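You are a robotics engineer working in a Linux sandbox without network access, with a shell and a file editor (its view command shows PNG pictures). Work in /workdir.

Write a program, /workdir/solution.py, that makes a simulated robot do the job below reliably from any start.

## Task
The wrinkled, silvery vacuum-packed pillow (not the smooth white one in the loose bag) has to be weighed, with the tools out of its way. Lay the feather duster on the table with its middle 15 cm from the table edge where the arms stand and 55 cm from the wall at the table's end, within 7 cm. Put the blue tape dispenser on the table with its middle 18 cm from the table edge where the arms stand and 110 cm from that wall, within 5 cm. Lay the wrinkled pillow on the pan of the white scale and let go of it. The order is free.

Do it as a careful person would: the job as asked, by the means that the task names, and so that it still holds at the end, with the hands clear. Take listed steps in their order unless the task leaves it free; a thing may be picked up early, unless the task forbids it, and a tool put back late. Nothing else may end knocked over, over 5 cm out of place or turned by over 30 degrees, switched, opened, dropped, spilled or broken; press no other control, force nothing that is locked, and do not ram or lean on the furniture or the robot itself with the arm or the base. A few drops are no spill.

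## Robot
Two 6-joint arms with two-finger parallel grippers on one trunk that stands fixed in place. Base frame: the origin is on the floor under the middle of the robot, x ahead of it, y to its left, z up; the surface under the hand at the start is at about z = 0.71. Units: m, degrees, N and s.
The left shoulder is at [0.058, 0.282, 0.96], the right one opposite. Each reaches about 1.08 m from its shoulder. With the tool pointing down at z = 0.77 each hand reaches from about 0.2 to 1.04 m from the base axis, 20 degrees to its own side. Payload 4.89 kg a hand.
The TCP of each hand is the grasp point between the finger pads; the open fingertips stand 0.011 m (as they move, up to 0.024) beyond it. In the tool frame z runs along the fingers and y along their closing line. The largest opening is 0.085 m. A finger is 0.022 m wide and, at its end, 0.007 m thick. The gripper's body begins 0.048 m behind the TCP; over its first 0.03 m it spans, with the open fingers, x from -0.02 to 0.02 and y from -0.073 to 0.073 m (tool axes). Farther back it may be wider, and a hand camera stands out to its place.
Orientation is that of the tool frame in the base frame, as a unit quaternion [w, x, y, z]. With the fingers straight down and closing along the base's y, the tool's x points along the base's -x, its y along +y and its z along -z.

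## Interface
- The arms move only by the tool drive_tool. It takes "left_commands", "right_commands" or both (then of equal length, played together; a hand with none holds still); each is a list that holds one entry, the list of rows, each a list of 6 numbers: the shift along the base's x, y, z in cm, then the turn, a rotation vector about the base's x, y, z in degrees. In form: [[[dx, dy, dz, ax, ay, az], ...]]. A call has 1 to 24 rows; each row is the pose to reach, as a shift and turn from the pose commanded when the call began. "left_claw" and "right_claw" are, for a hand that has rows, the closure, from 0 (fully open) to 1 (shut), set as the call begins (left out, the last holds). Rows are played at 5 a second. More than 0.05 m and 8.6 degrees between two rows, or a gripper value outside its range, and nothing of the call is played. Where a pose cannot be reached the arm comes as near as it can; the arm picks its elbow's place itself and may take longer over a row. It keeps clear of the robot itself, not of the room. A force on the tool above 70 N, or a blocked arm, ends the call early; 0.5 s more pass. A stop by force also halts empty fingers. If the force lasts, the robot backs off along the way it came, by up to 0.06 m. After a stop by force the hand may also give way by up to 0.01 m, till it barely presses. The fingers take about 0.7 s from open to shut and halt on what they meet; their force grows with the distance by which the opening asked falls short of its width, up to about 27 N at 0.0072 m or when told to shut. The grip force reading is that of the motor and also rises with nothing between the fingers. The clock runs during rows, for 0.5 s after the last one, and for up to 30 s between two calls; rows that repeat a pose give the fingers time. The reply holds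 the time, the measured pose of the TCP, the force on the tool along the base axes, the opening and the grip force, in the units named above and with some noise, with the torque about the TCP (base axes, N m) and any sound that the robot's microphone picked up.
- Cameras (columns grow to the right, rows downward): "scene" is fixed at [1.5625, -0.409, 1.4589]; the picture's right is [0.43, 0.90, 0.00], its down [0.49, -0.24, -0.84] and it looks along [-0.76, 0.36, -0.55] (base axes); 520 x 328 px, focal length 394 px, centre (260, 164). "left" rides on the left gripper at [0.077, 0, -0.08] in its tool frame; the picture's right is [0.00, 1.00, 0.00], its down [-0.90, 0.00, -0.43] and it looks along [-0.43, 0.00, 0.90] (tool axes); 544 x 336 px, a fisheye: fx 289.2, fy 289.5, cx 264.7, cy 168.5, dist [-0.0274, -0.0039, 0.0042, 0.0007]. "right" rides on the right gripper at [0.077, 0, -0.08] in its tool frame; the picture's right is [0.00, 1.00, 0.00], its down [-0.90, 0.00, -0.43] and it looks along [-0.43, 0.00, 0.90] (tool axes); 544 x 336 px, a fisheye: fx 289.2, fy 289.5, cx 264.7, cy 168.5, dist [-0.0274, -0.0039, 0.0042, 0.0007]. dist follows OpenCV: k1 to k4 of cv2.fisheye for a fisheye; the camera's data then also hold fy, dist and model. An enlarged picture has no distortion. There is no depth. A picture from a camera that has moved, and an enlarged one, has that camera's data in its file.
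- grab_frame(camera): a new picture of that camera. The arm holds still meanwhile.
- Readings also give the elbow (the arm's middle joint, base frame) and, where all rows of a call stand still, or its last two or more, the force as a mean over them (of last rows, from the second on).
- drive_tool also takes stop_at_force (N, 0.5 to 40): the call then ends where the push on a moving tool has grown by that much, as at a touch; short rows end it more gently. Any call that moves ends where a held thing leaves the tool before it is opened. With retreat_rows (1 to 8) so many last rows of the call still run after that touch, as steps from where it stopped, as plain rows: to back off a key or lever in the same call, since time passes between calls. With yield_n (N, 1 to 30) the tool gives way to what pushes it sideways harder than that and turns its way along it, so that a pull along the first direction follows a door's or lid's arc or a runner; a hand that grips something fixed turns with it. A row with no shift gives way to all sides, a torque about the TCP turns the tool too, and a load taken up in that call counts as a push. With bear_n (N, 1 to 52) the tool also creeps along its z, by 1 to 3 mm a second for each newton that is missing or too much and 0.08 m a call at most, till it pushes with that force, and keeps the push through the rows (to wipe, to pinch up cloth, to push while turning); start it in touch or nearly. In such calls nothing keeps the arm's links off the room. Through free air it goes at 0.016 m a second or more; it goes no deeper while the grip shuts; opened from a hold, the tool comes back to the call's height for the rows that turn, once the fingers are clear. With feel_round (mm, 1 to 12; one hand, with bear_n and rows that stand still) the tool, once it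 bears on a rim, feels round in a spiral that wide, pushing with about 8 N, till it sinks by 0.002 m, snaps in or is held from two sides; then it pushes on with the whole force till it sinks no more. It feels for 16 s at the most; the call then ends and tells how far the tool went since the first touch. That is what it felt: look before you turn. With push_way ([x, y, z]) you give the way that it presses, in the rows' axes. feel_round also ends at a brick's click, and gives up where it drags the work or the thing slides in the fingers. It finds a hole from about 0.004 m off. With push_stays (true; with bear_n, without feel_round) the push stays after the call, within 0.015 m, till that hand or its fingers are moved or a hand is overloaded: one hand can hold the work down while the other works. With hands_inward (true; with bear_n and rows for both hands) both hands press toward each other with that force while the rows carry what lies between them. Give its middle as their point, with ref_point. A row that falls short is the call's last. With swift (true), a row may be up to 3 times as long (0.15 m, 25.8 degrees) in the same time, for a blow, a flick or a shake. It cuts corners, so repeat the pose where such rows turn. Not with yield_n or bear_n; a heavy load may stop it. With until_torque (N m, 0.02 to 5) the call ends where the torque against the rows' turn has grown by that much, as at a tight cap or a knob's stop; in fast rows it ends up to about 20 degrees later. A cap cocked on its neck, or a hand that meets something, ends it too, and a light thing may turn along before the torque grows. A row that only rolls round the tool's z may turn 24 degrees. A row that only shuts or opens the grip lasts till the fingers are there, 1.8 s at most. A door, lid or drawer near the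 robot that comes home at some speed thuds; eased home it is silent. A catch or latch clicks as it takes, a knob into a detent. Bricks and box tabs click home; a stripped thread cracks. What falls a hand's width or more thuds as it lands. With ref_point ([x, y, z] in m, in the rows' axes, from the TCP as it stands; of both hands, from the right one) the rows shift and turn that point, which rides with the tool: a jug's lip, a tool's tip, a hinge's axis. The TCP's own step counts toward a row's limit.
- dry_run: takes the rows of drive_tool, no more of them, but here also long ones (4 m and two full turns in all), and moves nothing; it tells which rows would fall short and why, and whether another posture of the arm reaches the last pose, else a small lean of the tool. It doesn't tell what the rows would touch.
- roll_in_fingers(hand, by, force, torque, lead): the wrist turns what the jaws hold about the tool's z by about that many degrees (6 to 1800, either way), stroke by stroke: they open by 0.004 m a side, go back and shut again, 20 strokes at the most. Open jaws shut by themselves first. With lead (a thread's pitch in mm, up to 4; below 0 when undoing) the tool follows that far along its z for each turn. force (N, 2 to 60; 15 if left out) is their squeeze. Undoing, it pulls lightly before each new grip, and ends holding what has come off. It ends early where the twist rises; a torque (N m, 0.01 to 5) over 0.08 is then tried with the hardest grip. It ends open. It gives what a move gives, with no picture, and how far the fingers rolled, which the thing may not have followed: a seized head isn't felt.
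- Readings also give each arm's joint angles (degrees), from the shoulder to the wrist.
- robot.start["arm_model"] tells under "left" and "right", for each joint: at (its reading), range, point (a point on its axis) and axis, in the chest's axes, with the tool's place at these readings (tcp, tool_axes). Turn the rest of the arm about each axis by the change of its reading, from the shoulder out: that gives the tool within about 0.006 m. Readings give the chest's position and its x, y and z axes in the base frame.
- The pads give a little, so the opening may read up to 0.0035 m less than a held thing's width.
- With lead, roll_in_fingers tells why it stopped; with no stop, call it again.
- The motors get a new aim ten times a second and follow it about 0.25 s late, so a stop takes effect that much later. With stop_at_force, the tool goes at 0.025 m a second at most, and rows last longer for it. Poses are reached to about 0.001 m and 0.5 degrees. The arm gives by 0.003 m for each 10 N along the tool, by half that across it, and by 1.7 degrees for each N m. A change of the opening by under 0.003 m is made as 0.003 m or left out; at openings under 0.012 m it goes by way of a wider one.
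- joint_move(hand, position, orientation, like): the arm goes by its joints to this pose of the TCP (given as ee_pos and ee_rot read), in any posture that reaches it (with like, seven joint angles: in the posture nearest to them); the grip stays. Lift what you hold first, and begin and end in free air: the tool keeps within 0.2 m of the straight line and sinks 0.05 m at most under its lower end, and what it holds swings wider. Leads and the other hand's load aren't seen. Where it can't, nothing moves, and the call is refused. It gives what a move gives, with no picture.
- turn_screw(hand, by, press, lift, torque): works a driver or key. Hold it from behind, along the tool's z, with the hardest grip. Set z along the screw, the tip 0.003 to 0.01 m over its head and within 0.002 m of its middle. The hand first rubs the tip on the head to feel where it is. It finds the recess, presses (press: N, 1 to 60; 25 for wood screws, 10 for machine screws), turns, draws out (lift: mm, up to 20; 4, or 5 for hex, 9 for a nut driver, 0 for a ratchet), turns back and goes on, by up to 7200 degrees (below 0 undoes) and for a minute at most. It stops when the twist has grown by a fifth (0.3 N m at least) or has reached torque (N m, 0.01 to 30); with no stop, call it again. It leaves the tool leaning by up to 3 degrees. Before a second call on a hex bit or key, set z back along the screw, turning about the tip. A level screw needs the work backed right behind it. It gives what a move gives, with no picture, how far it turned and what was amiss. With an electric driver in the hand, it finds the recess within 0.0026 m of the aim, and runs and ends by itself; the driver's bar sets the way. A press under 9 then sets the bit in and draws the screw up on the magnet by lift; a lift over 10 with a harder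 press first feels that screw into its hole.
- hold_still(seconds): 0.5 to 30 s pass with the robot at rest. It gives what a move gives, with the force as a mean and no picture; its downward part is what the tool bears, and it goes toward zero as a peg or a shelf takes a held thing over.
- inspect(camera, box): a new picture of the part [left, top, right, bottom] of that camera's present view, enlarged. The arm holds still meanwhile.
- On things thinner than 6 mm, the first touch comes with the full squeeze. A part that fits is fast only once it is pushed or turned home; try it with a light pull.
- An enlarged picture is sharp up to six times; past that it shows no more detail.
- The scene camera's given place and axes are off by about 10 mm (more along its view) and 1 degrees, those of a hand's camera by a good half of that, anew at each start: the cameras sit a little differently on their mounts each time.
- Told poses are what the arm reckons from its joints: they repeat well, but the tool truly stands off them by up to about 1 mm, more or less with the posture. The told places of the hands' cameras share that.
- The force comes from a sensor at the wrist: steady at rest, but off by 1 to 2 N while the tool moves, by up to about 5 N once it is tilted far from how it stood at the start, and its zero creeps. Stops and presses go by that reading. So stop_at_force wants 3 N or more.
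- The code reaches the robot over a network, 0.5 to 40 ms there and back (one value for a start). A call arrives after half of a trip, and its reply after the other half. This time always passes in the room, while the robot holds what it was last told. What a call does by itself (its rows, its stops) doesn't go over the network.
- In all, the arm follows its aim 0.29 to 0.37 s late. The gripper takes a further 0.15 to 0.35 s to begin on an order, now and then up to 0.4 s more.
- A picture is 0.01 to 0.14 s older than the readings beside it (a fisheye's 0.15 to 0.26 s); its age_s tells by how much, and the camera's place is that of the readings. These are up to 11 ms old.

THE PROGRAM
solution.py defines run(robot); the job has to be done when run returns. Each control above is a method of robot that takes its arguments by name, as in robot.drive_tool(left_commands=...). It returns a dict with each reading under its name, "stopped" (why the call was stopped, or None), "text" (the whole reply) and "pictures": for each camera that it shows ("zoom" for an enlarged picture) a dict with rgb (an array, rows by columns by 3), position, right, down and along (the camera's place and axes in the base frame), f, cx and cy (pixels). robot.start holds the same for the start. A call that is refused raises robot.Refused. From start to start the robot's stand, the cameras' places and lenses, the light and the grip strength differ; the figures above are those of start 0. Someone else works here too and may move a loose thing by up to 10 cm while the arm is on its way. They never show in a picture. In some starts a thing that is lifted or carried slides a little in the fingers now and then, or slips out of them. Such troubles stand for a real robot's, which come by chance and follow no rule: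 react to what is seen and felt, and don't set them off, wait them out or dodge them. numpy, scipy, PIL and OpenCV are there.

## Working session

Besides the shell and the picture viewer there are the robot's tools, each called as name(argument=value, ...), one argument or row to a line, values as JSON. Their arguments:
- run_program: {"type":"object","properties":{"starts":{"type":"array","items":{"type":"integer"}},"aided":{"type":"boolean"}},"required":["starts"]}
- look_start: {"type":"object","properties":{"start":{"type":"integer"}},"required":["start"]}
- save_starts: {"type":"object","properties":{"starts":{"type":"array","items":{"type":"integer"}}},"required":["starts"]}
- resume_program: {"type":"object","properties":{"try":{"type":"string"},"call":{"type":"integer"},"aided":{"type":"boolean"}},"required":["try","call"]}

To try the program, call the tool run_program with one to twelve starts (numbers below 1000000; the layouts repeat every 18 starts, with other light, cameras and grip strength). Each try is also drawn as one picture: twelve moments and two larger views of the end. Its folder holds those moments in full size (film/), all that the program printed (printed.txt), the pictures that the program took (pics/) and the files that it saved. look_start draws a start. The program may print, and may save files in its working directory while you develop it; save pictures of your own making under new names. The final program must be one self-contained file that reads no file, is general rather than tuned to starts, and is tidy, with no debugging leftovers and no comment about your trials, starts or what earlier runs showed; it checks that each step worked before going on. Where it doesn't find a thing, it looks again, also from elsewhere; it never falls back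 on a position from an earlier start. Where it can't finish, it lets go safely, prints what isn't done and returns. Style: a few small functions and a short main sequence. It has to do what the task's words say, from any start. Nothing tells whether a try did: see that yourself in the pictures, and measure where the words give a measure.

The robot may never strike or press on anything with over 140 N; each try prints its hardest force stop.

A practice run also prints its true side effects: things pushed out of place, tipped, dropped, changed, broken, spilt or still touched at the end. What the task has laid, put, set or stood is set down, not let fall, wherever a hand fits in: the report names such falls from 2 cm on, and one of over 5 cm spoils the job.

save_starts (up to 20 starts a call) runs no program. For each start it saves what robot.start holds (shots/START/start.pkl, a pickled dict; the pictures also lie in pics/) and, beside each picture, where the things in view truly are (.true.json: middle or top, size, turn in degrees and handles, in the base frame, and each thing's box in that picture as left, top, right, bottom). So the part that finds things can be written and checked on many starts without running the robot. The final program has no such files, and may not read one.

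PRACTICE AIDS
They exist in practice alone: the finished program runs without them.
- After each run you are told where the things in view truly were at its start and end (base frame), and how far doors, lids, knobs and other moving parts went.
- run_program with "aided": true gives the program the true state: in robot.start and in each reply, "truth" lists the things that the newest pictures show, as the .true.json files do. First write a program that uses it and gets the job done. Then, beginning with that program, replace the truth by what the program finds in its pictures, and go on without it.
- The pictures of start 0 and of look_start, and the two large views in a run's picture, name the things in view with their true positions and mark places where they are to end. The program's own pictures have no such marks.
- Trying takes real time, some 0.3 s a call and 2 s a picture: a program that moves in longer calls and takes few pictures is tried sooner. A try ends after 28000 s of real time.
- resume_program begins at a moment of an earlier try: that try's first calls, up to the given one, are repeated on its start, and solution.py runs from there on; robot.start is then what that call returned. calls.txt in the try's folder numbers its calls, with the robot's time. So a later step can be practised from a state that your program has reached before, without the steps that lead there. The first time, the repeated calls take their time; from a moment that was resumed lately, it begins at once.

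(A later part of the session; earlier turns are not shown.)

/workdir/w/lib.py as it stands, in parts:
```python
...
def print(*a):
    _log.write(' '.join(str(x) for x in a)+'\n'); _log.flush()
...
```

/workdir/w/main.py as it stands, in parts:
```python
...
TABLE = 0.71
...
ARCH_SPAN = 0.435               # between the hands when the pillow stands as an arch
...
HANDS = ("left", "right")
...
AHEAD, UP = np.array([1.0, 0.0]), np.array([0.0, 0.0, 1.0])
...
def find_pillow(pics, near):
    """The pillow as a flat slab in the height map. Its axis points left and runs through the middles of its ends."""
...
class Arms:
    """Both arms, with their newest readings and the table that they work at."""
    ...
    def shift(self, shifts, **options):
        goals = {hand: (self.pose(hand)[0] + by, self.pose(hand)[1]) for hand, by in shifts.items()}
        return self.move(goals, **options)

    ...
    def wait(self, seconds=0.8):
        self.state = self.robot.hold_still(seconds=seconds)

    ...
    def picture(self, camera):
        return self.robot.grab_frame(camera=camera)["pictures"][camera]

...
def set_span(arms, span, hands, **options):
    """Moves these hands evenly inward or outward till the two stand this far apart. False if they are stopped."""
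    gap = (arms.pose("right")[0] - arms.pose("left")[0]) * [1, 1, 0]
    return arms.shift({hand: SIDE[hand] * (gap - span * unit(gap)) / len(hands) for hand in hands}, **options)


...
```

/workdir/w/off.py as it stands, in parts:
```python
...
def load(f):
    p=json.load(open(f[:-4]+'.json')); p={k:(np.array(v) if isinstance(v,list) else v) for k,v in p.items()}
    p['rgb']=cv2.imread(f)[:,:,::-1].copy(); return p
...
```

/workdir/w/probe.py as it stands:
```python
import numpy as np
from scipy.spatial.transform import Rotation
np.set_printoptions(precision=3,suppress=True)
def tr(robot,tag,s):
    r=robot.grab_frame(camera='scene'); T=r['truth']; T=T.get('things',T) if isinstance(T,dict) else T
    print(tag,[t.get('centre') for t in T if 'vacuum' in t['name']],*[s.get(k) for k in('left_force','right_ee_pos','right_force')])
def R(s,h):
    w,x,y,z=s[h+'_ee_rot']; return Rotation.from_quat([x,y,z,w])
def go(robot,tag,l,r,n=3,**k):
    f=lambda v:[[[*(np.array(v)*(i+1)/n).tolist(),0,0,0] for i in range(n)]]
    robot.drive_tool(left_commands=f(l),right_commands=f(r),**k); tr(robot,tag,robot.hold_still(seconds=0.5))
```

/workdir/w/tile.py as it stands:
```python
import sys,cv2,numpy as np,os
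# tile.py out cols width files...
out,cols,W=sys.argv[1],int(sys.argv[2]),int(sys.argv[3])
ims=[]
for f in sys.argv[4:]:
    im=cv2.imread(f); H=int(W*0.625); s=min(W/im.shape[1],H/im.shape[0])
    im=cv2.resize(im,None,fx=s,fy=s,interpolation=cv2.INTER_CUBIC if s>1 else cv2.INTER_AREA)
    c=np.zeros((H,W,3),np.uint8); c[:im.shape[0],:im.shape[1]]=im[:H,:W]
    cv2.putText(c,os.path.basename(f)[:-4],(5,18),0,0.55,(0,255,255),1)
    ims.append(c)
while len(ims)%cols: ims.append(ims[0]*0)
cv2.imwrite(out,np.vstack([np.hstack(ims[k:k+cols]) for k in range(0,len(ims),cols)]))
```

run_program(
  starts=[207,110,203,206],
  aided=true,
)

```text
start 207: the program ran to its end; ended at 932 s after 603 calls; force stops 0; side effects: none; picture: runs/024_start207/film.png
truly, at the start (base frame, m): feather duster middle [0.98, 0.436, 0.727], turned -170.0 degrees; packing table back strip top [0.365, -0.2, 0.71], turned 90.0 degrees; tape dispenser middle [0.586, -0.102, 0.758], turned 90.0 degrees; vacuum-packed pillow middle [0.92, -0.009, 0.74]; parcel scale pan top [0.618, -0.1, 0.728], turned -90.0 degrees; tape brake middle [0.622, -0.139, 0.758], turned to -0.0 degrees (shut 0.0, open 2.0); packing tape roll middle [0.618, -0.1, 0.758], turned to 0.0 degrees (shut 0.0, open 360.0); parcel scale tare button middle [0.514, -0.155, 0.729], slid to -0.0 (shut 0.0, open 0.002); packing tape roll middle [0.555, 0.49, 0.734], turned 90.0 degrees; parcel scale middle [0.6, -0.1, 0.719], turned -90.0 degrees; packing tape roll middle [0.55, 0.35, 0.734], turned 90.0 degrees
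truly, at the end (base frame, m): feather duster middle [0.371, 0.12, 0.727], turned -88.0 degrees; packing table back strip top [0.365, -0.2, 0.71], turned 90.0 degrees; tape dispenser middle [0.422, -0.453, 0.74], turned 100.0 degrees; vacuum-packed pillow middle [0.615, -0.096, 0.756]; parcel scale pan top [0.618, -0.1, 0.728], turned -90.0 degrees; packing tape roll middle [0.453, -0.446, 0.74], turned to 6.5 degrees (shut 0.0, open 360.0); tape brake middle [0.464, -0.483, 0.74], turned to -0.0 degrees (shut 0.0, open 2.0); packing tape roll middle [0.55, 0.35, 0.734], turned 90.0 degrees; shipping label middle [0.55, 0.19, 0.71], turned -98.0 degrees; packing tape roll middle [0.555, 0.49, 0.734], turned 90.0 degrees
truly, parts that move: tape brake turns from 0 (shut) to 2 (open) degrees: -0 at the start, -0 to -0 on the way, -0 at the end; packing tape roll turns from 0 (shut) to 360 (open) degrees: 0 at the start, 0 to 0 on the way, 0 at the end; parcel scale tare button slides from 0 (shut) to 2 (open) mm: -0 at the start, -0 to -0 on the way, -0 at the end; packing tape roll turns from 0 (shut) to 360 (open) degrees: -3.7 at the start, -3.7 to -3.7 on the way, -3.7 at the end; packing tape roll turns from 0 (shut) to 360 (open) degrees: -3.7 at the start, -3.7 to -3.7 on the way, -3.7 at the end; packing tape roll turns from 0 (shut) to 360 (open) degrees: 6.5 at the start, 6.5 to 6.5 on the way, 6.5 at the end; packing tape roll turns from 0 (shut) to 360 (open) degrees: 6.5 at the start, 6.5 to 6.5 on the way, 6.5 at the end; packing tape roll turns from 0 (shut) to 360 (open) degrees: 6.4 at the start, 6.4 to 6.5 on the way, 6.5 at the end

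start 110: the program ran to its end; ended at 939 s after 617 calls; force stops 0; side effects: none; picture: runs/024_start110/film.png
truly, at the start (base frame, m): feather duster middle [1.03, 0.386, 0.727], turned -170.0 degrees; packing table back strip top [0.415, -0.25, 0.71], turned 90.0 degrees; tape dispenser middle [0.636, -0.152, 0.758], turned 90.0 degrees; vacuum-packed pillow middle [0.97, -0.059, 0.74]; parcel scale pan top [0.668, -0.15, 0.728], turned -90.0 degrees; tape brake middle [0.672, -0.189, 0.758], turned to -0.0 degrees (shut 0.0, open 2.0); parcel scale tare button middle [0.564, -0.205, 0.729], slid to -0.0 (shut 0.0, open 0.002); packing tape roll middle [0.668, -0.15, 0.758], turned to 0.0 degrees (shut 0.0, open 360.0); packing tape roll middle [0.6, 0.3, 0.734], turned 90.0 degrees; parcel scale middle [0.65, -0.15, 0.719], turned -90.0 degrees; packing tape roll middle [0.605, 0.44, 0.734], turned 90.0 degrees; shipping label middle [0.6, 0.14, 0.71], turned -98.0 degrees; bag bundle middle [0.869, 0.548, 0.78]
truly, at the end (base frame, m): feather duster middle [0.433, 0.058, 0.727], turned -88.0 degrees; packing table back strip top [0.415, -0.25, 0.71], turned 90.0 degrees; tape dispenser middle [0.477, -0.508, 0.74], turned 103.0 degrees; vacuum-packed pillow middle [0.675, -0.139, 0.756]; parcel scale pan top [0.668, -0.15, 0.728], turned -90.0 degrees; packing tape roll middle [0.508, -0.499, 0.74], turned to -4.5 degrees (shut 0.0, open 360.0); tape brake middle [0.521, -0.536, 0.74], turned to -0.0 degrees (shut 0.0, open 2.0); packing tape roll middle [0.6, 0.3, 0.734], turned 90.0 degrees; packing tape roll middle [0.605, 0.44, 0.734], turned 90.0 degrees; parcel scale tare button middle [0.564, -0.205, 0.729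], slid to -0.0 (shut 0.0, open 0.002); shipping label middle [0.6, 0.14, 0.71], turned -98.0 degrees
truly, parts that move: tape brake turns from 0 (shut) to 2 (open) degrees: -0 at the start, -0 to -0 on the way, -0 at the end; parcel scale tare button slides from 0 (shut) to 2 (open) mm: -0 at the start, -0 to -0 on the way, -0 at the end; packing tape roll turns from 0 (shut) to 360 (open) degrees: 0 at the start, 0 to 0 on the way, 0 at the end; packing tape roll turns from 0 (shut) to 360 (open) degrees: -4.2 at the start, -4.2 to -4.2 on the way, -4.2 at the end; packing tape roll turns from 0 (shut) to 360 (open) degrees: -4.2 at the start, -4.2 to -4.2 on the way, -4.2 at the end; packing tape roll turns from 0 (shut) to 360 (open) degrees: -4.4 at the start, -4.4 to -4.4 on the way, -4.4 at the end; packing tape roll turns from 0 (shut) to 360 (open) degrees: -4.4 at the start, -4.4 to -4.4 on the way, -4.4 at the end; packing tape roll turns from 0 (shut) to 360 (open) degrees: -4.5 at the start, -4.5 to -4.5 on the way, -4.5 at the end

start 203: the program ran to its end; ended at 966 s after 650 calls; force stops 0; side effects: none; picture: runs/024_start203/film.png
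truly, at the start (base frame, m): feather duster middle [0.98, 0.386, 0.727], turned -170.0 degrees; packing table back strip top [0.365, -0.25, 0.71], turned 90.0 degrees; tape dispenser middle [0.586, -0.152, 0.758], turned 90.0 degrees; vacuum-packed pillow middle [0.92, -0.059, 0.74]; parcel scale pan top [0.618, -0.15, 0.728], turned -90.0 degrees; tape brake middle [0.622, -0.189, 0.758], turned to -0.0 degrees (shut 0.0, open 2.0); packing tape roll middle [0.618, -0.15, 0.758], turned to 0.0 degrees (shut 0.0, open 360.0); parcel scale middle [0.6, -0.15, 0.719], turned -90.0 degrees; parcel scale tare button middle [0.514, -0.205, 0.729], slid to -0.0 (shut 0.0, open 0.002); packing tape roll middle [0.555, 0.44, 0.734], turned 90.0 degrees; shipping label middle [0.55, 0.14, 0.71], turned -98.0 degrees; packing tape roll middle [0.55, 0.3, 0.734], turned 90.0 degrees
truly, at the end (base frame, m): feather duster middle [0.318, 0.039, 0.727], turned -113.0 degrees; packing table back strip top [0.365, -0.25, 0.71], turned 90.0 degrees; tape dispenser middle [0.414, -0.503, 0.74], turned 85.0 degrees; vacuum-packed pillow middle [0.632, -0.142, 0.74]; parcel scale pan top [0.421, -0.192, 0.728], turned -89.0 degrees; packing tape roll middle [0.446, -0.504, 0.74], turned to -0.3 degrees (shut 0.0, open 360.0); tape brake middle [0.447, -0.543, 0.74], turned to -0.0 degrees (shut 0.0, open 2.0); packing tape roll middle [0.55, 0.3, 0.734], turned 90.0 degrees; packing tape roll middle [0.555, 0.44, 0.734], turned 90.0 degrees; parcel scale tare button middle [0.318, -0.249, 0.729], slid to -0.0 (shut 0.0, open 0.002); shipping label middle [0.55, 0.14, 0.71], turned -98.0 degrees; parcel scale middle [0.403, -0.192, 0.719], turned -89.0 degrees
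truly, parts that move: tape brake turns from 0 (shut) to 2 (open) degrees: -0 at the start, -0 to -0 on the way, -0 at the end; packing tape roll turns from 0 (shut) to 360 (open) degrees: 0 at the start, 0 to 0 on the way, 0 at the end; parcel scale tare button slides from 0 (shut) to 2 (open) mm: -0 at the start, -0 to -0 on the way, -0 at the end; packing tape roll turns from 0 (shut) to 360 (open) degrees: 0 at the start, 0 to 0 on the way, 0 at the end; packing tape roll turns from 0 (shut) to 360 (open) degrees: -0.1 at the start, -0.1 to -0.1 on the way, -0.1 at the end; packing tape roll turns from 0 (shut) to 360 (open) degrees: -0.3 at the start, -0.3 to -0.3 on the way, -0.3 at the end; packing tape roll turns from 0 (shut) to 360 (open) degrees: -0.3 at the start, -0.3 to -0.3 on the way, -0.3 at the end; packing tape roll turns from 0 (shut) to 360 (open) degrees: -0.3 at the start, -0.3 to -0.3 on the way, -0.3 at the end
Not done: the feather duster: it is not found.

start 206: the program ran to its end; ended at 938 s after 612 calls; force stops 0; side effects: none; picture: runs/024_start206/film.png
truly, at the start (base frame, m): feather duster middle [1.03, 0.486, 0.727], turned -170.0 degrees; packing table back strip top [0.415, -0.15, 0.71], turned 90.0 degrees; tape dispenser middle [0.636, -0.052, 0.758], turned 90.0 degrees; vacuum-packed pillow middle [0.97, 0.041, 0.74]; parcel scale pan top [0.668, -0.05, 0.728], turned -90.0 degrees; parcel scale tare button middle [0.564, -0.105, 0.729], slid to -0.0 (shut 0.0, open 0.002); tape brake middle [0.672, -0.089, 0.758], turned to -0.0 degrees (shut 0.0, open 2.0); packing tape roll middle [0.668, -0.05, 0.758], turned to 0.0 degrees (shut 0.0, open 360.0); packing tape roll middle [0.6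, 0.4, 0.734], turned 90.0 degrees; parcel scale middle [0.65, -0.05, 0.719], turned -90.0 degrees; shipping label middle [0.6, 0.24, 0.71], turned -98.0 degrees; packing tape roll middle [0.605, 0.54, 0.734], turned 90.0 degrees; bag bundle middle [0.869, 0.648, 0.78]
truly, at the end (base frame, m): feather duster middle [0.429, 0.152, 0.727], turned -91.0 degrees; packing table back strip top [0.415, -0.15, 0.71], turned 90.0 degrees; tape dispenser middle [0.462, -0.408, 0.74], turned 88.0 degrees; vacuum-packed pillow middle [0.68, -0.045, 0.756]; parcel scale pan top [0.668, -0.05, 0.728], turned -90.0 degrees; packing tape roll middle [0.494, -0.407, 0.74], turned to -0.8 degrees (shut 0.0, open 360.0); tape brake middle [0.497, -0.446, 0.74], turned to -0.0 degrees (shut 0.0, open 2.0); packing tape roll middle [0.6, 0.4, 0.734], turned 90.0 degrees; shipping label middle [0.6, 0.24, 0.71], turned -98.0 degrees
truly, parts that move: parcel scale tare button slides from 0 (shut) to 2 (open) mm: -0 at the start, -0 to -0 on the way, -0 at the end; tape brake turns from 0 (shut) to 2 (open) degrees: -0 at the start, -0 to -0 on the way, -0 at the end; packing tape roll turns from 0 (shut) to 360 (open) degrees: 0 at the start, 0 to 0 on the way, 0 at the end; packing tape roll turns from 0 (shut) to 360 (open) degrees: 0 at the start, -0.8 to 0 on the way, -0.8 at the end; packing tape roll turns from 0 (shut) to 360 (open) degrees: -0.5 at the start, -0.5 to -0.5 on the way, -0.5 at the end; packing tape roll turns from 0 (shut) to 360 (open) degrees: -0.5 at the start, -0.5 to -0.5 on the way, -0.5 at the end; packing tape roll turns from 0 (shut) to 360 (open) degrees: -0.8 at the start, -0.8 to -0.8 on the way, -0.8 at the end; packing tape roll turns from 0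 (shut) to 360 (open) degrees: -0.8 at the start, -0.8 to -0.8 on the way, -0.8 at the end
```

```bash
cd /workdir && for k in 207 110 206; do echo == $k; grep -E 'STUCK|wiggle' runs/024_start$k/log.txt; done; echo == 203; cat runs/024_start203/log.txt
```

```text
== 207
== 110
== 206
3 off [-0.003 -0.007] lean 0.0 0.01 landed [-0.004 -0.017] 0.741 STUCK right
   wiggle -> None [-0.005 -0.012]
== 203
0 off [0.005 0.001] lean -0.0 0.06 landed [-0.005  0.007] 0.756 
1 off [0.01  0.005] lean -0.0 0.0 landed [-0.005  0.009] 0.74 
2 off [-0.002 -0.   ] lean -0.0 0.0 landed [0.001 0.004] 0.756 
3 off [0.012 0.004] lean -0.01 -0.0 landed [-0.01   0.005] 0.74 
4 off [-0.001  0.001] lean -0.0 -0.0 landed [0.276 0.067] 0.739 
5 off [-0.005  0.002] lean -0.0 -0.0 landed [0.006 0.002] 0.74 
6 off [0.007 0.002] lean 0.01 0.06 landed [ 0.003 -0.   ] 0.741 
7 off [-0.01   0.004] lean -0.01 -0.0 landed [0.012 0.006] 0.74 
8 off [-0.     0.001] lean -0.01 0.07 landed [0.003 0.004] 0.741 
9 off [-0.008  0.004] lean -0.0 0.0 landed [0.011 0.003] 0.74 
10 off [0.005 0.001] lean -0.0 0.07 landed [-0.005  0.002] 0.742 
11 off [0.    0.003] lean 0.0 0.0 landed [0.002 0.002] 0.74 
12 off [-0.001  0.001] lean 0.0 0.07 landed [0.002 0.003] 0.741 
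13 off [-0.013  0.005] lean 0.0 0.0 landed [0.015 0.004] 0.74 
14 off [-0.008  0.003] lean 0.01 0.07 landed [0.009 0.001] 0.74 
```

View /workdir/runs/024_start203/film.png

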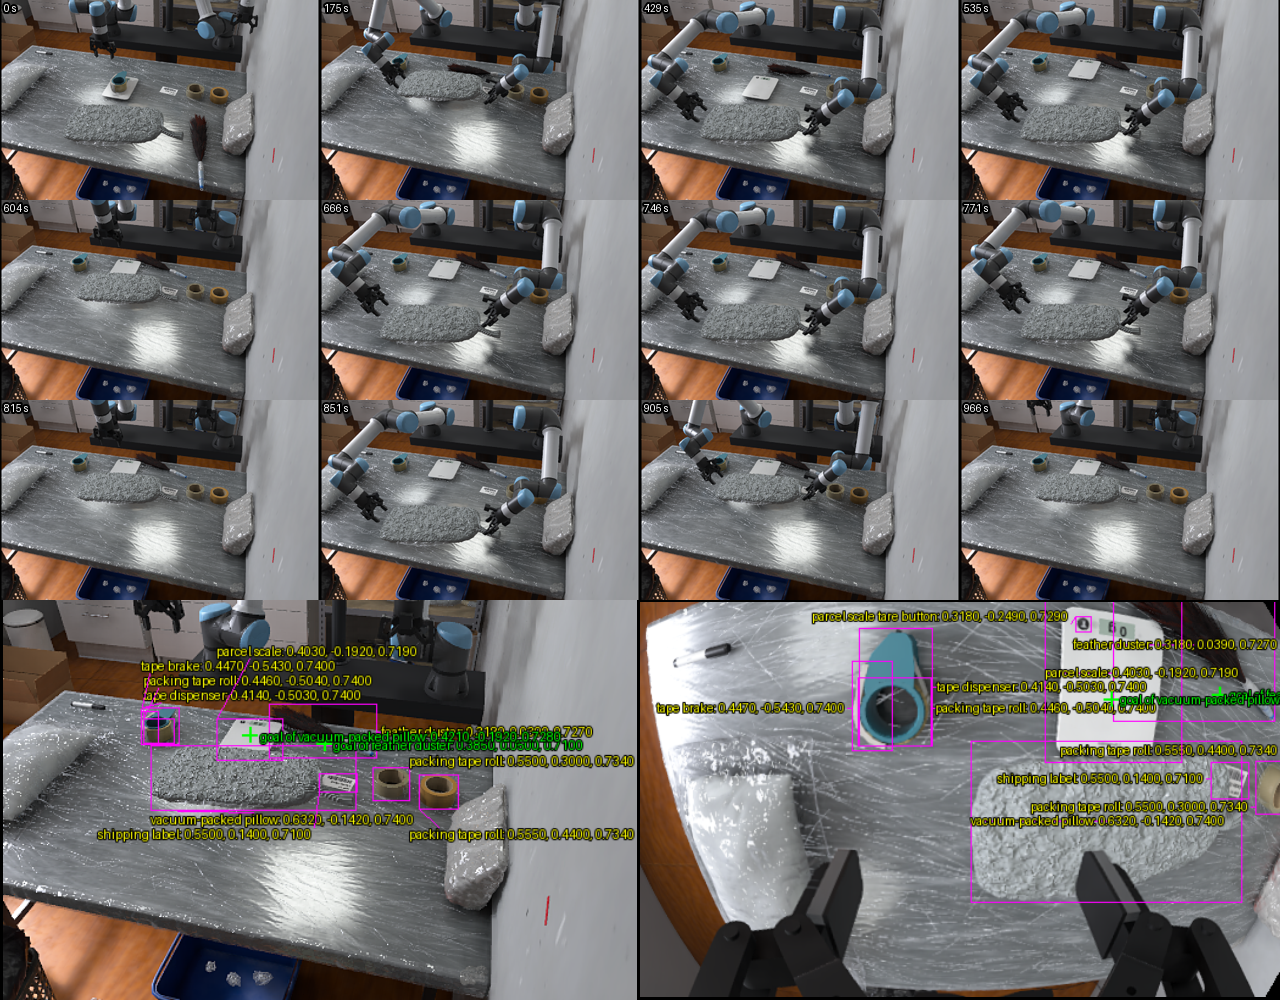

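```bash
cd /workdir && awk '$2>305 && $2<490 {n=$4=="drive_tool"?"D":($4=="hold_still"?"h":"G"); printf "%s%s@%d ",n,$1,$2}' runs/024_start203/calls.txt | fold -w 230; echo; ls runs/024_start203/pics/*scene.png | xargs -n1 basename | sed 's/_scene.png//' | tr '\n' ' ' | cut -c1-300; cat runs/024_start203/pics/$(ls runs/024_start203/pics | grep scene.json | sed -n 20p) | cut -c1-400
```

```text
D197@305 G198@305 D199@306 h200@307 G201@307 D202@309 D203@313 h204@315 G205@315 D206@317 h207@318 G208@318 D209@319 h210@320 G211@320 G212@323 G213@323 D214@326 D215@328 h216@329 h217@331 G218@331 D219@334 G220@334 D221@336 h222@
337 G223@337 D224@339 D225@344 h226@345 G227@345 D228@346 h229@347 G230@347 D231@349 h232@350 G233@350 D234@354 h235@355 G236@355 D237@356 h238@357 G239@357 D240@358 h241@360 G242@360 D243@365 h244@366 G245@366 D246@367 h247@368 G
248@368 D249@369 h250@370 G251@370 D252@375 h253@377 G254@377 D255@378 h256@379 G257@379 D258@380 h259@381 G260@381 D261@385 h262@387 G263@387 D264@388 h265@389 G266@389 D267@390 h268@391 G269@391 G270@394 G271@394 D272@398 D273@4
00 h274@401 h275@402 G276@402 D277@407 G278@407 D279@409 h280@411 D281@413 h282@414 D283@415 h284@416 D285@417 h286@418 D287@419 h288@420 D289@422 D290@428 G291@428 D292@430 h293@431 G294@431 D295@433 D296@437 h297@439 G298@439 D2
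99@440 h300@442 G301@442 D302@443 h303@444 G304@444 G305@446 G306@446 D307@451 D308@452 h309@453 h310@455 G311@455 D312@459 G313@459 D314@461 h315@463 D316@465 h317@466 D318@468 h319@469 D320@471 h321@472 D322@474 h323@475 D324@47
7 D325@482 G326@482 D327@484 h328@485 G329@485 D330@487 
000 089 090 096 098 114 117 129 130 135 137 152 155 167 168 173 175 189 192 203 204 209 211 225 228 239 240 245 247 250 299 300 305 307 321 324 335 336 341 343 356 359 370 371 376 378 391 394 405 406 411 413 426 429 440 441 446 448 461 464 475 476 481 483 496 499 510 511 516 518 531 534 545 546 551 
{"position": [1.8424, 0.4027, 1.7288], "right": [-0.2437, 0.9699, 0.0], "down": [0.624, 0.1568, -0.7655], "along": [-0.7424, -0.1865, -0.6434], "f": 450.6, "cx": 260.0, "cy": 164.0, "age_s": 0.028}
```

```bash
cd /workdir && cat > w/res.py <<'EOF'

# ---- resumed study (development only)
np.set_printoptions(precision=3,suppress=True,linewidth=200)
def _arms(robot):
    a=Arms.__new__(Arms); a.robot=robot; a.state=robot.hold_still(seconds=0.5); return a
def _t(arms,tag,pics=()):
    T=arms.robot.grab_frame(camera='scene')['truth']; T=T.get('things',T) if isinstance(T,dict) else T
    for c in pics: arms.picture(c)
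    L=arms.state
    print(tag,[t['centre'] for t in T if 'vacuum' in t['name'] or t['name']=='parcel scale'],*[f"{h[0]} {np.array(L[h+'_ee_pos'])} F{L[h+'_force']}" for h in HANDS],(L['stopped'] or '')[:80])
EOF
cat w/main.py w/res.py > solution.py; cat >> solution.py <<'EOF'
def run(robot):
    arms=_arms(robot); _t(arms,'start',HANDS)
    set_span(arms, ARCH_SPAN, HANDS, step=0.005, touch=25); _t(arms,'squeezed'); arms.wait(); _t(arms,'wait',HANDS)
    for i in range(3):
        arms.shift({hand: 0.02 * UP for hand in HANDS}, step=0.01); arms.wait(); _t(arms,'lift')
    _t(arms,'end',HANDS)
EOF
```

```text
(no output)
```

resume_program(
  try="024_start203",
  call=313,
  aided=true,
)

```text
start 203: the program ran to its end; ended at 472 s after 22 calls; force stops 0; side effects: packed pillow is still touched; picture: runs/025_start203/film.png
truly, at the start (base frame, m): feather duster middle [0.98, 0.386, 0.727], turned -170.0 degrees; packing table back strip top [0.365, -0.25, 0.71], turned 90.0 degrees; tape dispenser middle [0.586, -0.152, 0.758], turned 90.0 degrees; vacuum-packed pillow middle [0.92, -0.059, 0.74]; parcel scale pan top [0.618, -0.15, 0.728], turned -90.0 degrees; tape brake middle [0.622, -0.189, 0.758], turned to -0.0 degrees (shut 0.0, open 2.0); packing tape roll middle [0.618, -0.15, 0.758], turned to 0.0 degrees (shut 0.0, open 360.0); parcel scale middle [0.6, -0.15, 0.719], turned -90.0 degrees; parcel scale tare button middle [0.514, -0.205, 0.729], slid to -0.0 (shut 0.0, open 0.002); packing tape roll middle [0.555, 0.44, 0.734], turned 90.0 degrees; shipping label middle [0.55, 0.14, 0.71], turned -98.0 degrees; packing tape roll middle [0.55, 0.3, 0.734], turned 90.0 degrees
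truly, at the end (base frame, m): feather duster middle [0.385, 0.044, 0.727], turned -87.0 degrees; packing table back strip top [0.365, -0.25, 0.71], turned 90.0 degrees; tape dispenser middle [0.414, -0.503, 0.74], turned 85.0 degrees; vacuum-packed pillow middle [0.917, -0.069, 0.756]; parcel scale pan top [0.618, -0.15, 0.728], turned -90.0 degrees; shipping label middle [0.55, 0.14, 0.71], turned -98.0 degrees; parcel scale middle [0.6, -0.15, 0.719], turned -90.0 degrees; packing tape roll middle [0.55, 0.3, 0.734], turned 90.0 degrees; bag bundle middle [0.819, 0.548, 0.78]; parcel scale tare button middle [0.514, -0.205, 0.729], slid to -0.0 (shut 0.0, open 0.002)
truly, parts that move: tape brake turns from 0 (shut) to 2 (open) degrees: -0 at the start, -0 to -0 on the way, -0 at the end; packing tape roll turns from 0 (shut) to 360 (open) degrees: 0 at the start, 0 to 0 on the way, 0 at the end; parcel scale tare button slides from 0 (shut) to 2 (open) mm: -0 at the start, -0 to -0 on the way, -0 at the end; packing tape roll turns from 0 (shut) to 360 (open) degrees: 0 at the start, 0 to 0 on the way, 0 at the end; packing tape roll turns from 0 (shut) to 360 (open) degrees: -0.1 at the start, -0.1 to -0.1 on the way, -0.1 at the end; packing tape roll turns from 0 (shut) to 360 (open) degrees: -0.3 at the start, -0.3 to -0.3 on the way, -0.3 at the end; packing tape roll turns from 0 (shut) to 360 (open) degrees: -0.3 at the start, -0.3 to -0.3 on the way, -0.3 at the end; packing tape roll turns from 0 (shut) to 360 (open) degrees: -0.3 at the start, -0.3 to -0.3 on the way, -0.3 at the end
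start [[0.916, -0.078, 0.739], [0.6, -0.15, 0.719]] l [0.899 0.195 0.737] F[1.7, 1.4, 0.9] r [ 0.946 -0.33   0.743] F[2.9, -0.4, 3.0] 
squeezed [[0.917, -0.067, 0.74], [0.6, -0.15, 0.719]] l [0.903 0.157 0.737] F[0.1, 19.0, 0.3] r [ 0.943 -0.293  0.744] F[3.9, -19.3, 4.6] 
wait [[0.917, -0.067, 0.74], [0.6, -0.15, 0.719]] l [0.903 0.156 0.737] F[0.0, 18.1, 0.1] r [ 0.943 -0.292  0.744] F[3.7, -18.9, 5.2] 
lift [[0.917, -0.067, 0.744], [0.6, -0.15, 0.719]] l [0.904 0.155 0.758] F[-1.1, 17.4, 0.6] r [ 0.942 -0.29   0.763] F[3.7, -15.2, 1.8] 
lift [[0.917, -0.067, 0.75], [0.6, -0.15, 0.719]] l [0.904 0.155 0.778] F[0.2, 14.7, 1.9] r [ 0.942 -0.289  0.782] F[4.2, -12.8, 1.3] 
lift [[0.917, -0.069, 0.756], [0.6, -0.15, 0.719]] l [0.903 0.153 0.798] F[0.8, 11.6, 2.3] r [ 0.942 -0.288  0.802] F[3.0, -8.5, 1.4] 
end [[0.917, -0.069, 0.756], [0.6, -0.15, 0.719]] l [0.903 0.153 0.798] F[0.8, 11.6, 2.3] r [ 0.942 -0.288  0.802] F[3.0, -8.5, 1.4]
```

```bash
cd /workdir/runs/025_start203 && ls pics/*.png | xargs -n1 basename | tr '\n' ' '; L=($(ls pics/*left.png)); R=($(ls pics/*right.png)); S=($(ls pics/*scene.png)); python ../../w/tile.py /tmp/a.png 2 560 ${L[0]} ${R[0]} ${S[0]} ${S[-1]}
```

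```text
356_scene.png 358_scene.png 359_left.png 360_right.png 362_scene.png 364_scene.png 365_left.png 366_right.png 369_scene.png 372_scene.png 375_scene.png 376_scene.png 377_left.png 378_right.png 
```

View /tmp/a.png

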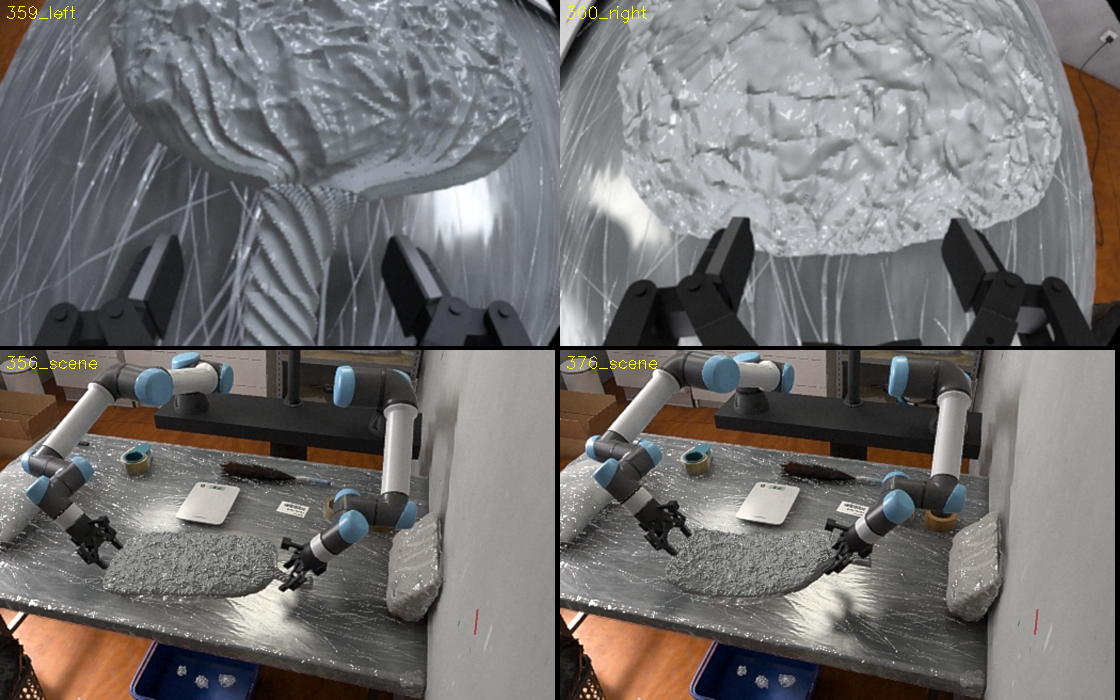

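```bash
cd /workdir && cat > w/t15.py <<'EOF'
import sys,os,re,pickle; sys.path.insert(0,'w')
from main import *; from off import *; from cache import OFF
from multiprocessing import Pool
np.set_printoptions(precision=3,suppress=True,linewidth=200)
J=[]
for d in sorted(glob.glob('runs/024_*')+glob.glob('runs/018_*')+glob.glob('runs/014_*')):
    F=sorted(glob.glob(d+'/pics/*.png'),key=lambda f:int(os.path.basename(f).split('_')[0]))[3:]
    for i in range(3,len(F)):
        if 'scene' in F[i] and all('scene' not in f for f in F[i-3:i]): J.append((d,F[i-3:i]))
def one(j):
    d,fs=j; P=[load(f) for f in fs]; p=P[-1]
    a=np.array(p['along']); near=np.array(p['position'][:2]); t=(TABLE-p['position'][2])/a[2]
    near=np.array([0.93 if near[0]>0.72 else near[0],near[1]])
    r=find_pillow(P,near)
    return d[5:],os.path.basename(fs[-1])[:3],r
with Pool(2) as p: R=p.map(one,J,4)
pickle.dump([(d,n,r and tuple(r)) for d,n,r in R],open('w/ends.pkl','wb'))
for tag in ('014','018','024_start110','024_start203','024_start206','024_start207'):
    print(tag,' '.join(f"{r.ends['left']*1000:.0f}/{-r.ends['right']*1000:.0f}{'s' if r.height>0.067 else ''}" if r else '-' for d,n,r in R if d.startswith(tag)))
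print('first sight: ends from true centre')
A=[]
for d,n,r in R:
    if r and r.middle[0]>0.8 and int(n)<100:
        c=np.array([0.92,-0.059])+OFF[int(d.split('start')[1])%18]; m=(r.middle-c)@r.axis; A.append([m,m+r.ends['left'],m+r.ends['right']])
print(np.percentile(A,[0,10,50,90,100],axis=0))
EOF
time OMP_NUM_THREADS=1 python w/t15.py
```

```text
014 252/235 237/242 245/239 290/233s 260/252 250/234 252/234 251/245 252/237
018 247/233 247/242 253/232 240/227 251/245 256/232 255/245 247/230 243/242s 252/241 254/245 264/239 246/234
024_start110 249/238 266/236s 242/228 269/241s 244/230 269/239s 247/226 268/235s 245/225 270/239s 247/227 272/236s 252/226 265/238s 243/225
024_start203 243/228 254/240s 242/226 265/243s 245/226 241/228 240/226 241/231 249/229 246/230 242/225 243/226 241/223 246/230 245/225
024_start206 251/244 262/244s 248/231 268/242s 254/230 263/239s 246/235 273/240s 246/236 268/241s 251/235 269/239s 249/232 274/242s 249/234
024_start207 251/232 269/242s 250/231 267/241s 246/230 272/245s 249/231 270/242s 247/226 272/244s 250/224 272/245s 246/229 271/244s 248/234
first sight: ends from true centre
[[-0.016  0.234 -0.26 ]
 [-0.014  0.235 -0.254]
 [-0.01   0.241 -0.245]
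 [ 0.001  0.254 -0.237]
 [ 0.005  0.258 -0.226]]
real	1m35.000s
user	2m59.509s
sys	0m2.499s
```

```bash
cd /workdir && cat w/probe.py > solution.py; cat >> solution.py <<'EOF'
def test(robot):
    go(robot,'  lifted',[0,0,4],[0,0,4]); go(robot,'  lowered',[0,0,-4],[0,0,-4])
def run(robot):
    for c in (0.3,0.53,0.53,0.8):
        go(robot,'shut',[0,0,0],[0,0,0],n=6,right_claw=c); go(robot,'open',[0,0,0],[0,0,0],n=6,right_claw=0.0); test(robot)
EOF
```

```text
(no output)
```

resume_program(
  try="018_start207",
  call=94,
  aided=true,
)

```text
start 207: the program ran to its end; ended at 204 s after 48 calls; force stops 0; side effects: none; picture: runs/026_start207/film.png
truly, at the start (base frame, m): feather duster middle [0.98, 0.436, 0.727], turned -170.0 degrees; packing table back strip top [0.365, -0.2, 0.71], turned 90.0 degrees; tape dispenser middle [0.586, -0.102, 0.758], turned 90.0 degrees; vacuum-packed pillow middle [0.92, -0.009, 0.74]; parcel scale pan top [0.618, -0.1, 0.728], turned -90.0 degrees; tape brake middle [0.622, -0.139, 0.758], turned to -0.0 degrees (shut 0.0, open 2.0); packing tape roll middle [0.618, -0.1, 0.758], turned to 0.0 degrees (shut 0.0, open 360.0); parcel scale tare button middle [0.514, -0.155, 0.729], slid to -0.0 (shut 0.0, open 0.002); packing tape roll middle [0.555, 0.49, 0.734], turned 90.0 degrees; parcel scale middle [0.6, -0.1, 0.719], turned -90.0 degrees; packing tape roll middle [0.55, 0.35, 0.734], turned 90.0 degrees
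truly, at the end (base frame, m): feather duster middle [0.369, 0.121, 0.727], turned -89.0 degrees; packing table back strip top [0.365, -0.2, 0.71], turned 90.0 degrees; tape dispenser middle [0.421, -0.453, 0.74], turned 100.0 degrees; vacuum-packed pillow middle [0.626, -0.11, 0.756]; parcel scale pan top [0.618, -0.1, 0.728], turned -90.0 degrees; shipping label middle [0.55, 0.19, 0.71], turned -98.0 degrees; packing tape roll middle [0.55, 0.35, 0.734], turned 90.0 degrees; packing tape roll middle [0.453, -0.445, 0.74], turned to -4.3 degrees (shut 0.0, open 360.0); tape brake middle [0.464, -0.483, 0.74], turned to -0.0 degrees (shut 0.0, open 2.0); parcel scale tare button middle [0.514, -0.155, 0.729], slid to -0.0 (shut 0.0, open 0.002); parcel scale middle [0.6, -0.1, 0.719], turned -90.0 degrees; packing tape roll middle [0.555, 0.49, 0.734], turned 90.0 degrees; pillow middle [0.754, -0.746, 0.752]; clear packing bag middle [0.821, -0.75, 0.738]
truly, parts that move: tape brake turns from 0 (shut) to 2 (open) degrees: -0 at the start, -0 to -0 on the way, -0 at the end; packing tape roll turns from 0 (shut) to 360 (open) degrees: 0 at the start, 0 to 0 on the way, 0 at the end; parcel scale tare button slides from 0 (shut) to 2 (open) mm: -0 at the start, -0 to -0 on the way, -0 at the end; packing tape roll turns from 0 (shut) to 360 (open) degrees: -4.3 at the start, -4.3 to -4.3 on the way, -4.3 at the end
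shut [[0.625, -0.108, 0.755]] [-0.1, 0.0, 0.6] [0.6433, -0.3864, 0.7476] [-0.1, 1.4, 0.4]
open [[0.623, -0.111, 0.756]] [-0.1, -0.2, 0.5] [0.6433, -0.3862, 0.7476] [0.4, 1.9, 0.6]
  lifted [[0.623, -0.111, 0.762]] [-0.7, -0.1, 0.6] [0.6433, -0.3859, 0.7876] [0.3, 1.7, -0.7]
  lowered [[0.623, -0.112, 0.756]] [-0.5, 0.5, 0.8] [0.6428, -0.3863, 0.748] [0.3, 1.4, 0.8]
shut [[0.626, -0.11, 0.756]] [-0.6, 0.6, 0.6] [0.6427, -0.3863, 0.748] [0.5, 0.9, 0.5]
open [[0.626, -0.11, 0.756]] [-0.7, 0.9, 1.0] [0.6427, -0.3863, 0.748] [0.5, 1.2, 0.7]
  lifted [[0.626, -0.11, 0.756]] [-0.1, 0.4, 0.7] [0.6427, -0.3862, 0.7878] [0.6, 1.0, -0.2]
  lowered [[0.626, -0.11, 0.756]] [-0.2, 0.6, 1.1] [0.6428, -0.3863, 0.7482] [0.5, 1.4, 0.2]
shut [[0.626, -0.11, 0.756]] [-0.2, 0.9, 0.7] [0.6428, -0.3863, 0.7482] [0.4, 1.6, 0.0]
open [[0.626, -0.11, 0.756]] [-0.1, 0.6, 1.0] [0.6428, -0.3863, 0.7482] [0.7, 1.4, 0.3]
  lifted [[0.626, -0.11, 0.756]] [-0.3, 0.9, -0.1] [0.6427, -0.3864, 0.7875] [0.2, 1.4, 0.0]
  lowered [[0.626, -0.11, 0.756]] [-0.8, 1.3, 0.5] [0.6428, -0.3863, 0.7479] [0.4, 1.0, 0.7]
shut [[0.626, -0.11, 0.756]] [-0.8, 1.3, 0.7] [0.6428, -0.3863, 0.7479] [0.5, 0.8, 0.6]
open [[0.626, -0.11, 0.756]] [-0.8, 1.0, 0.5] [0.6428, -0.3863, 0.7479] [0.4, 0.9, 0.5]
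  lifted [[0.626, -0.11, 0.756]] [-0.1, -0.2, 0.1] [0.6435, -0.3869, 0.7879] [0.5, 0.9, 0.3]
  lowered [[0.626, -0.11, 0.756]] [-0.6, 0.6, 1.3] [0.6431, -0.3865, 0.7481] [0.7, 1.2, 0.3]
```

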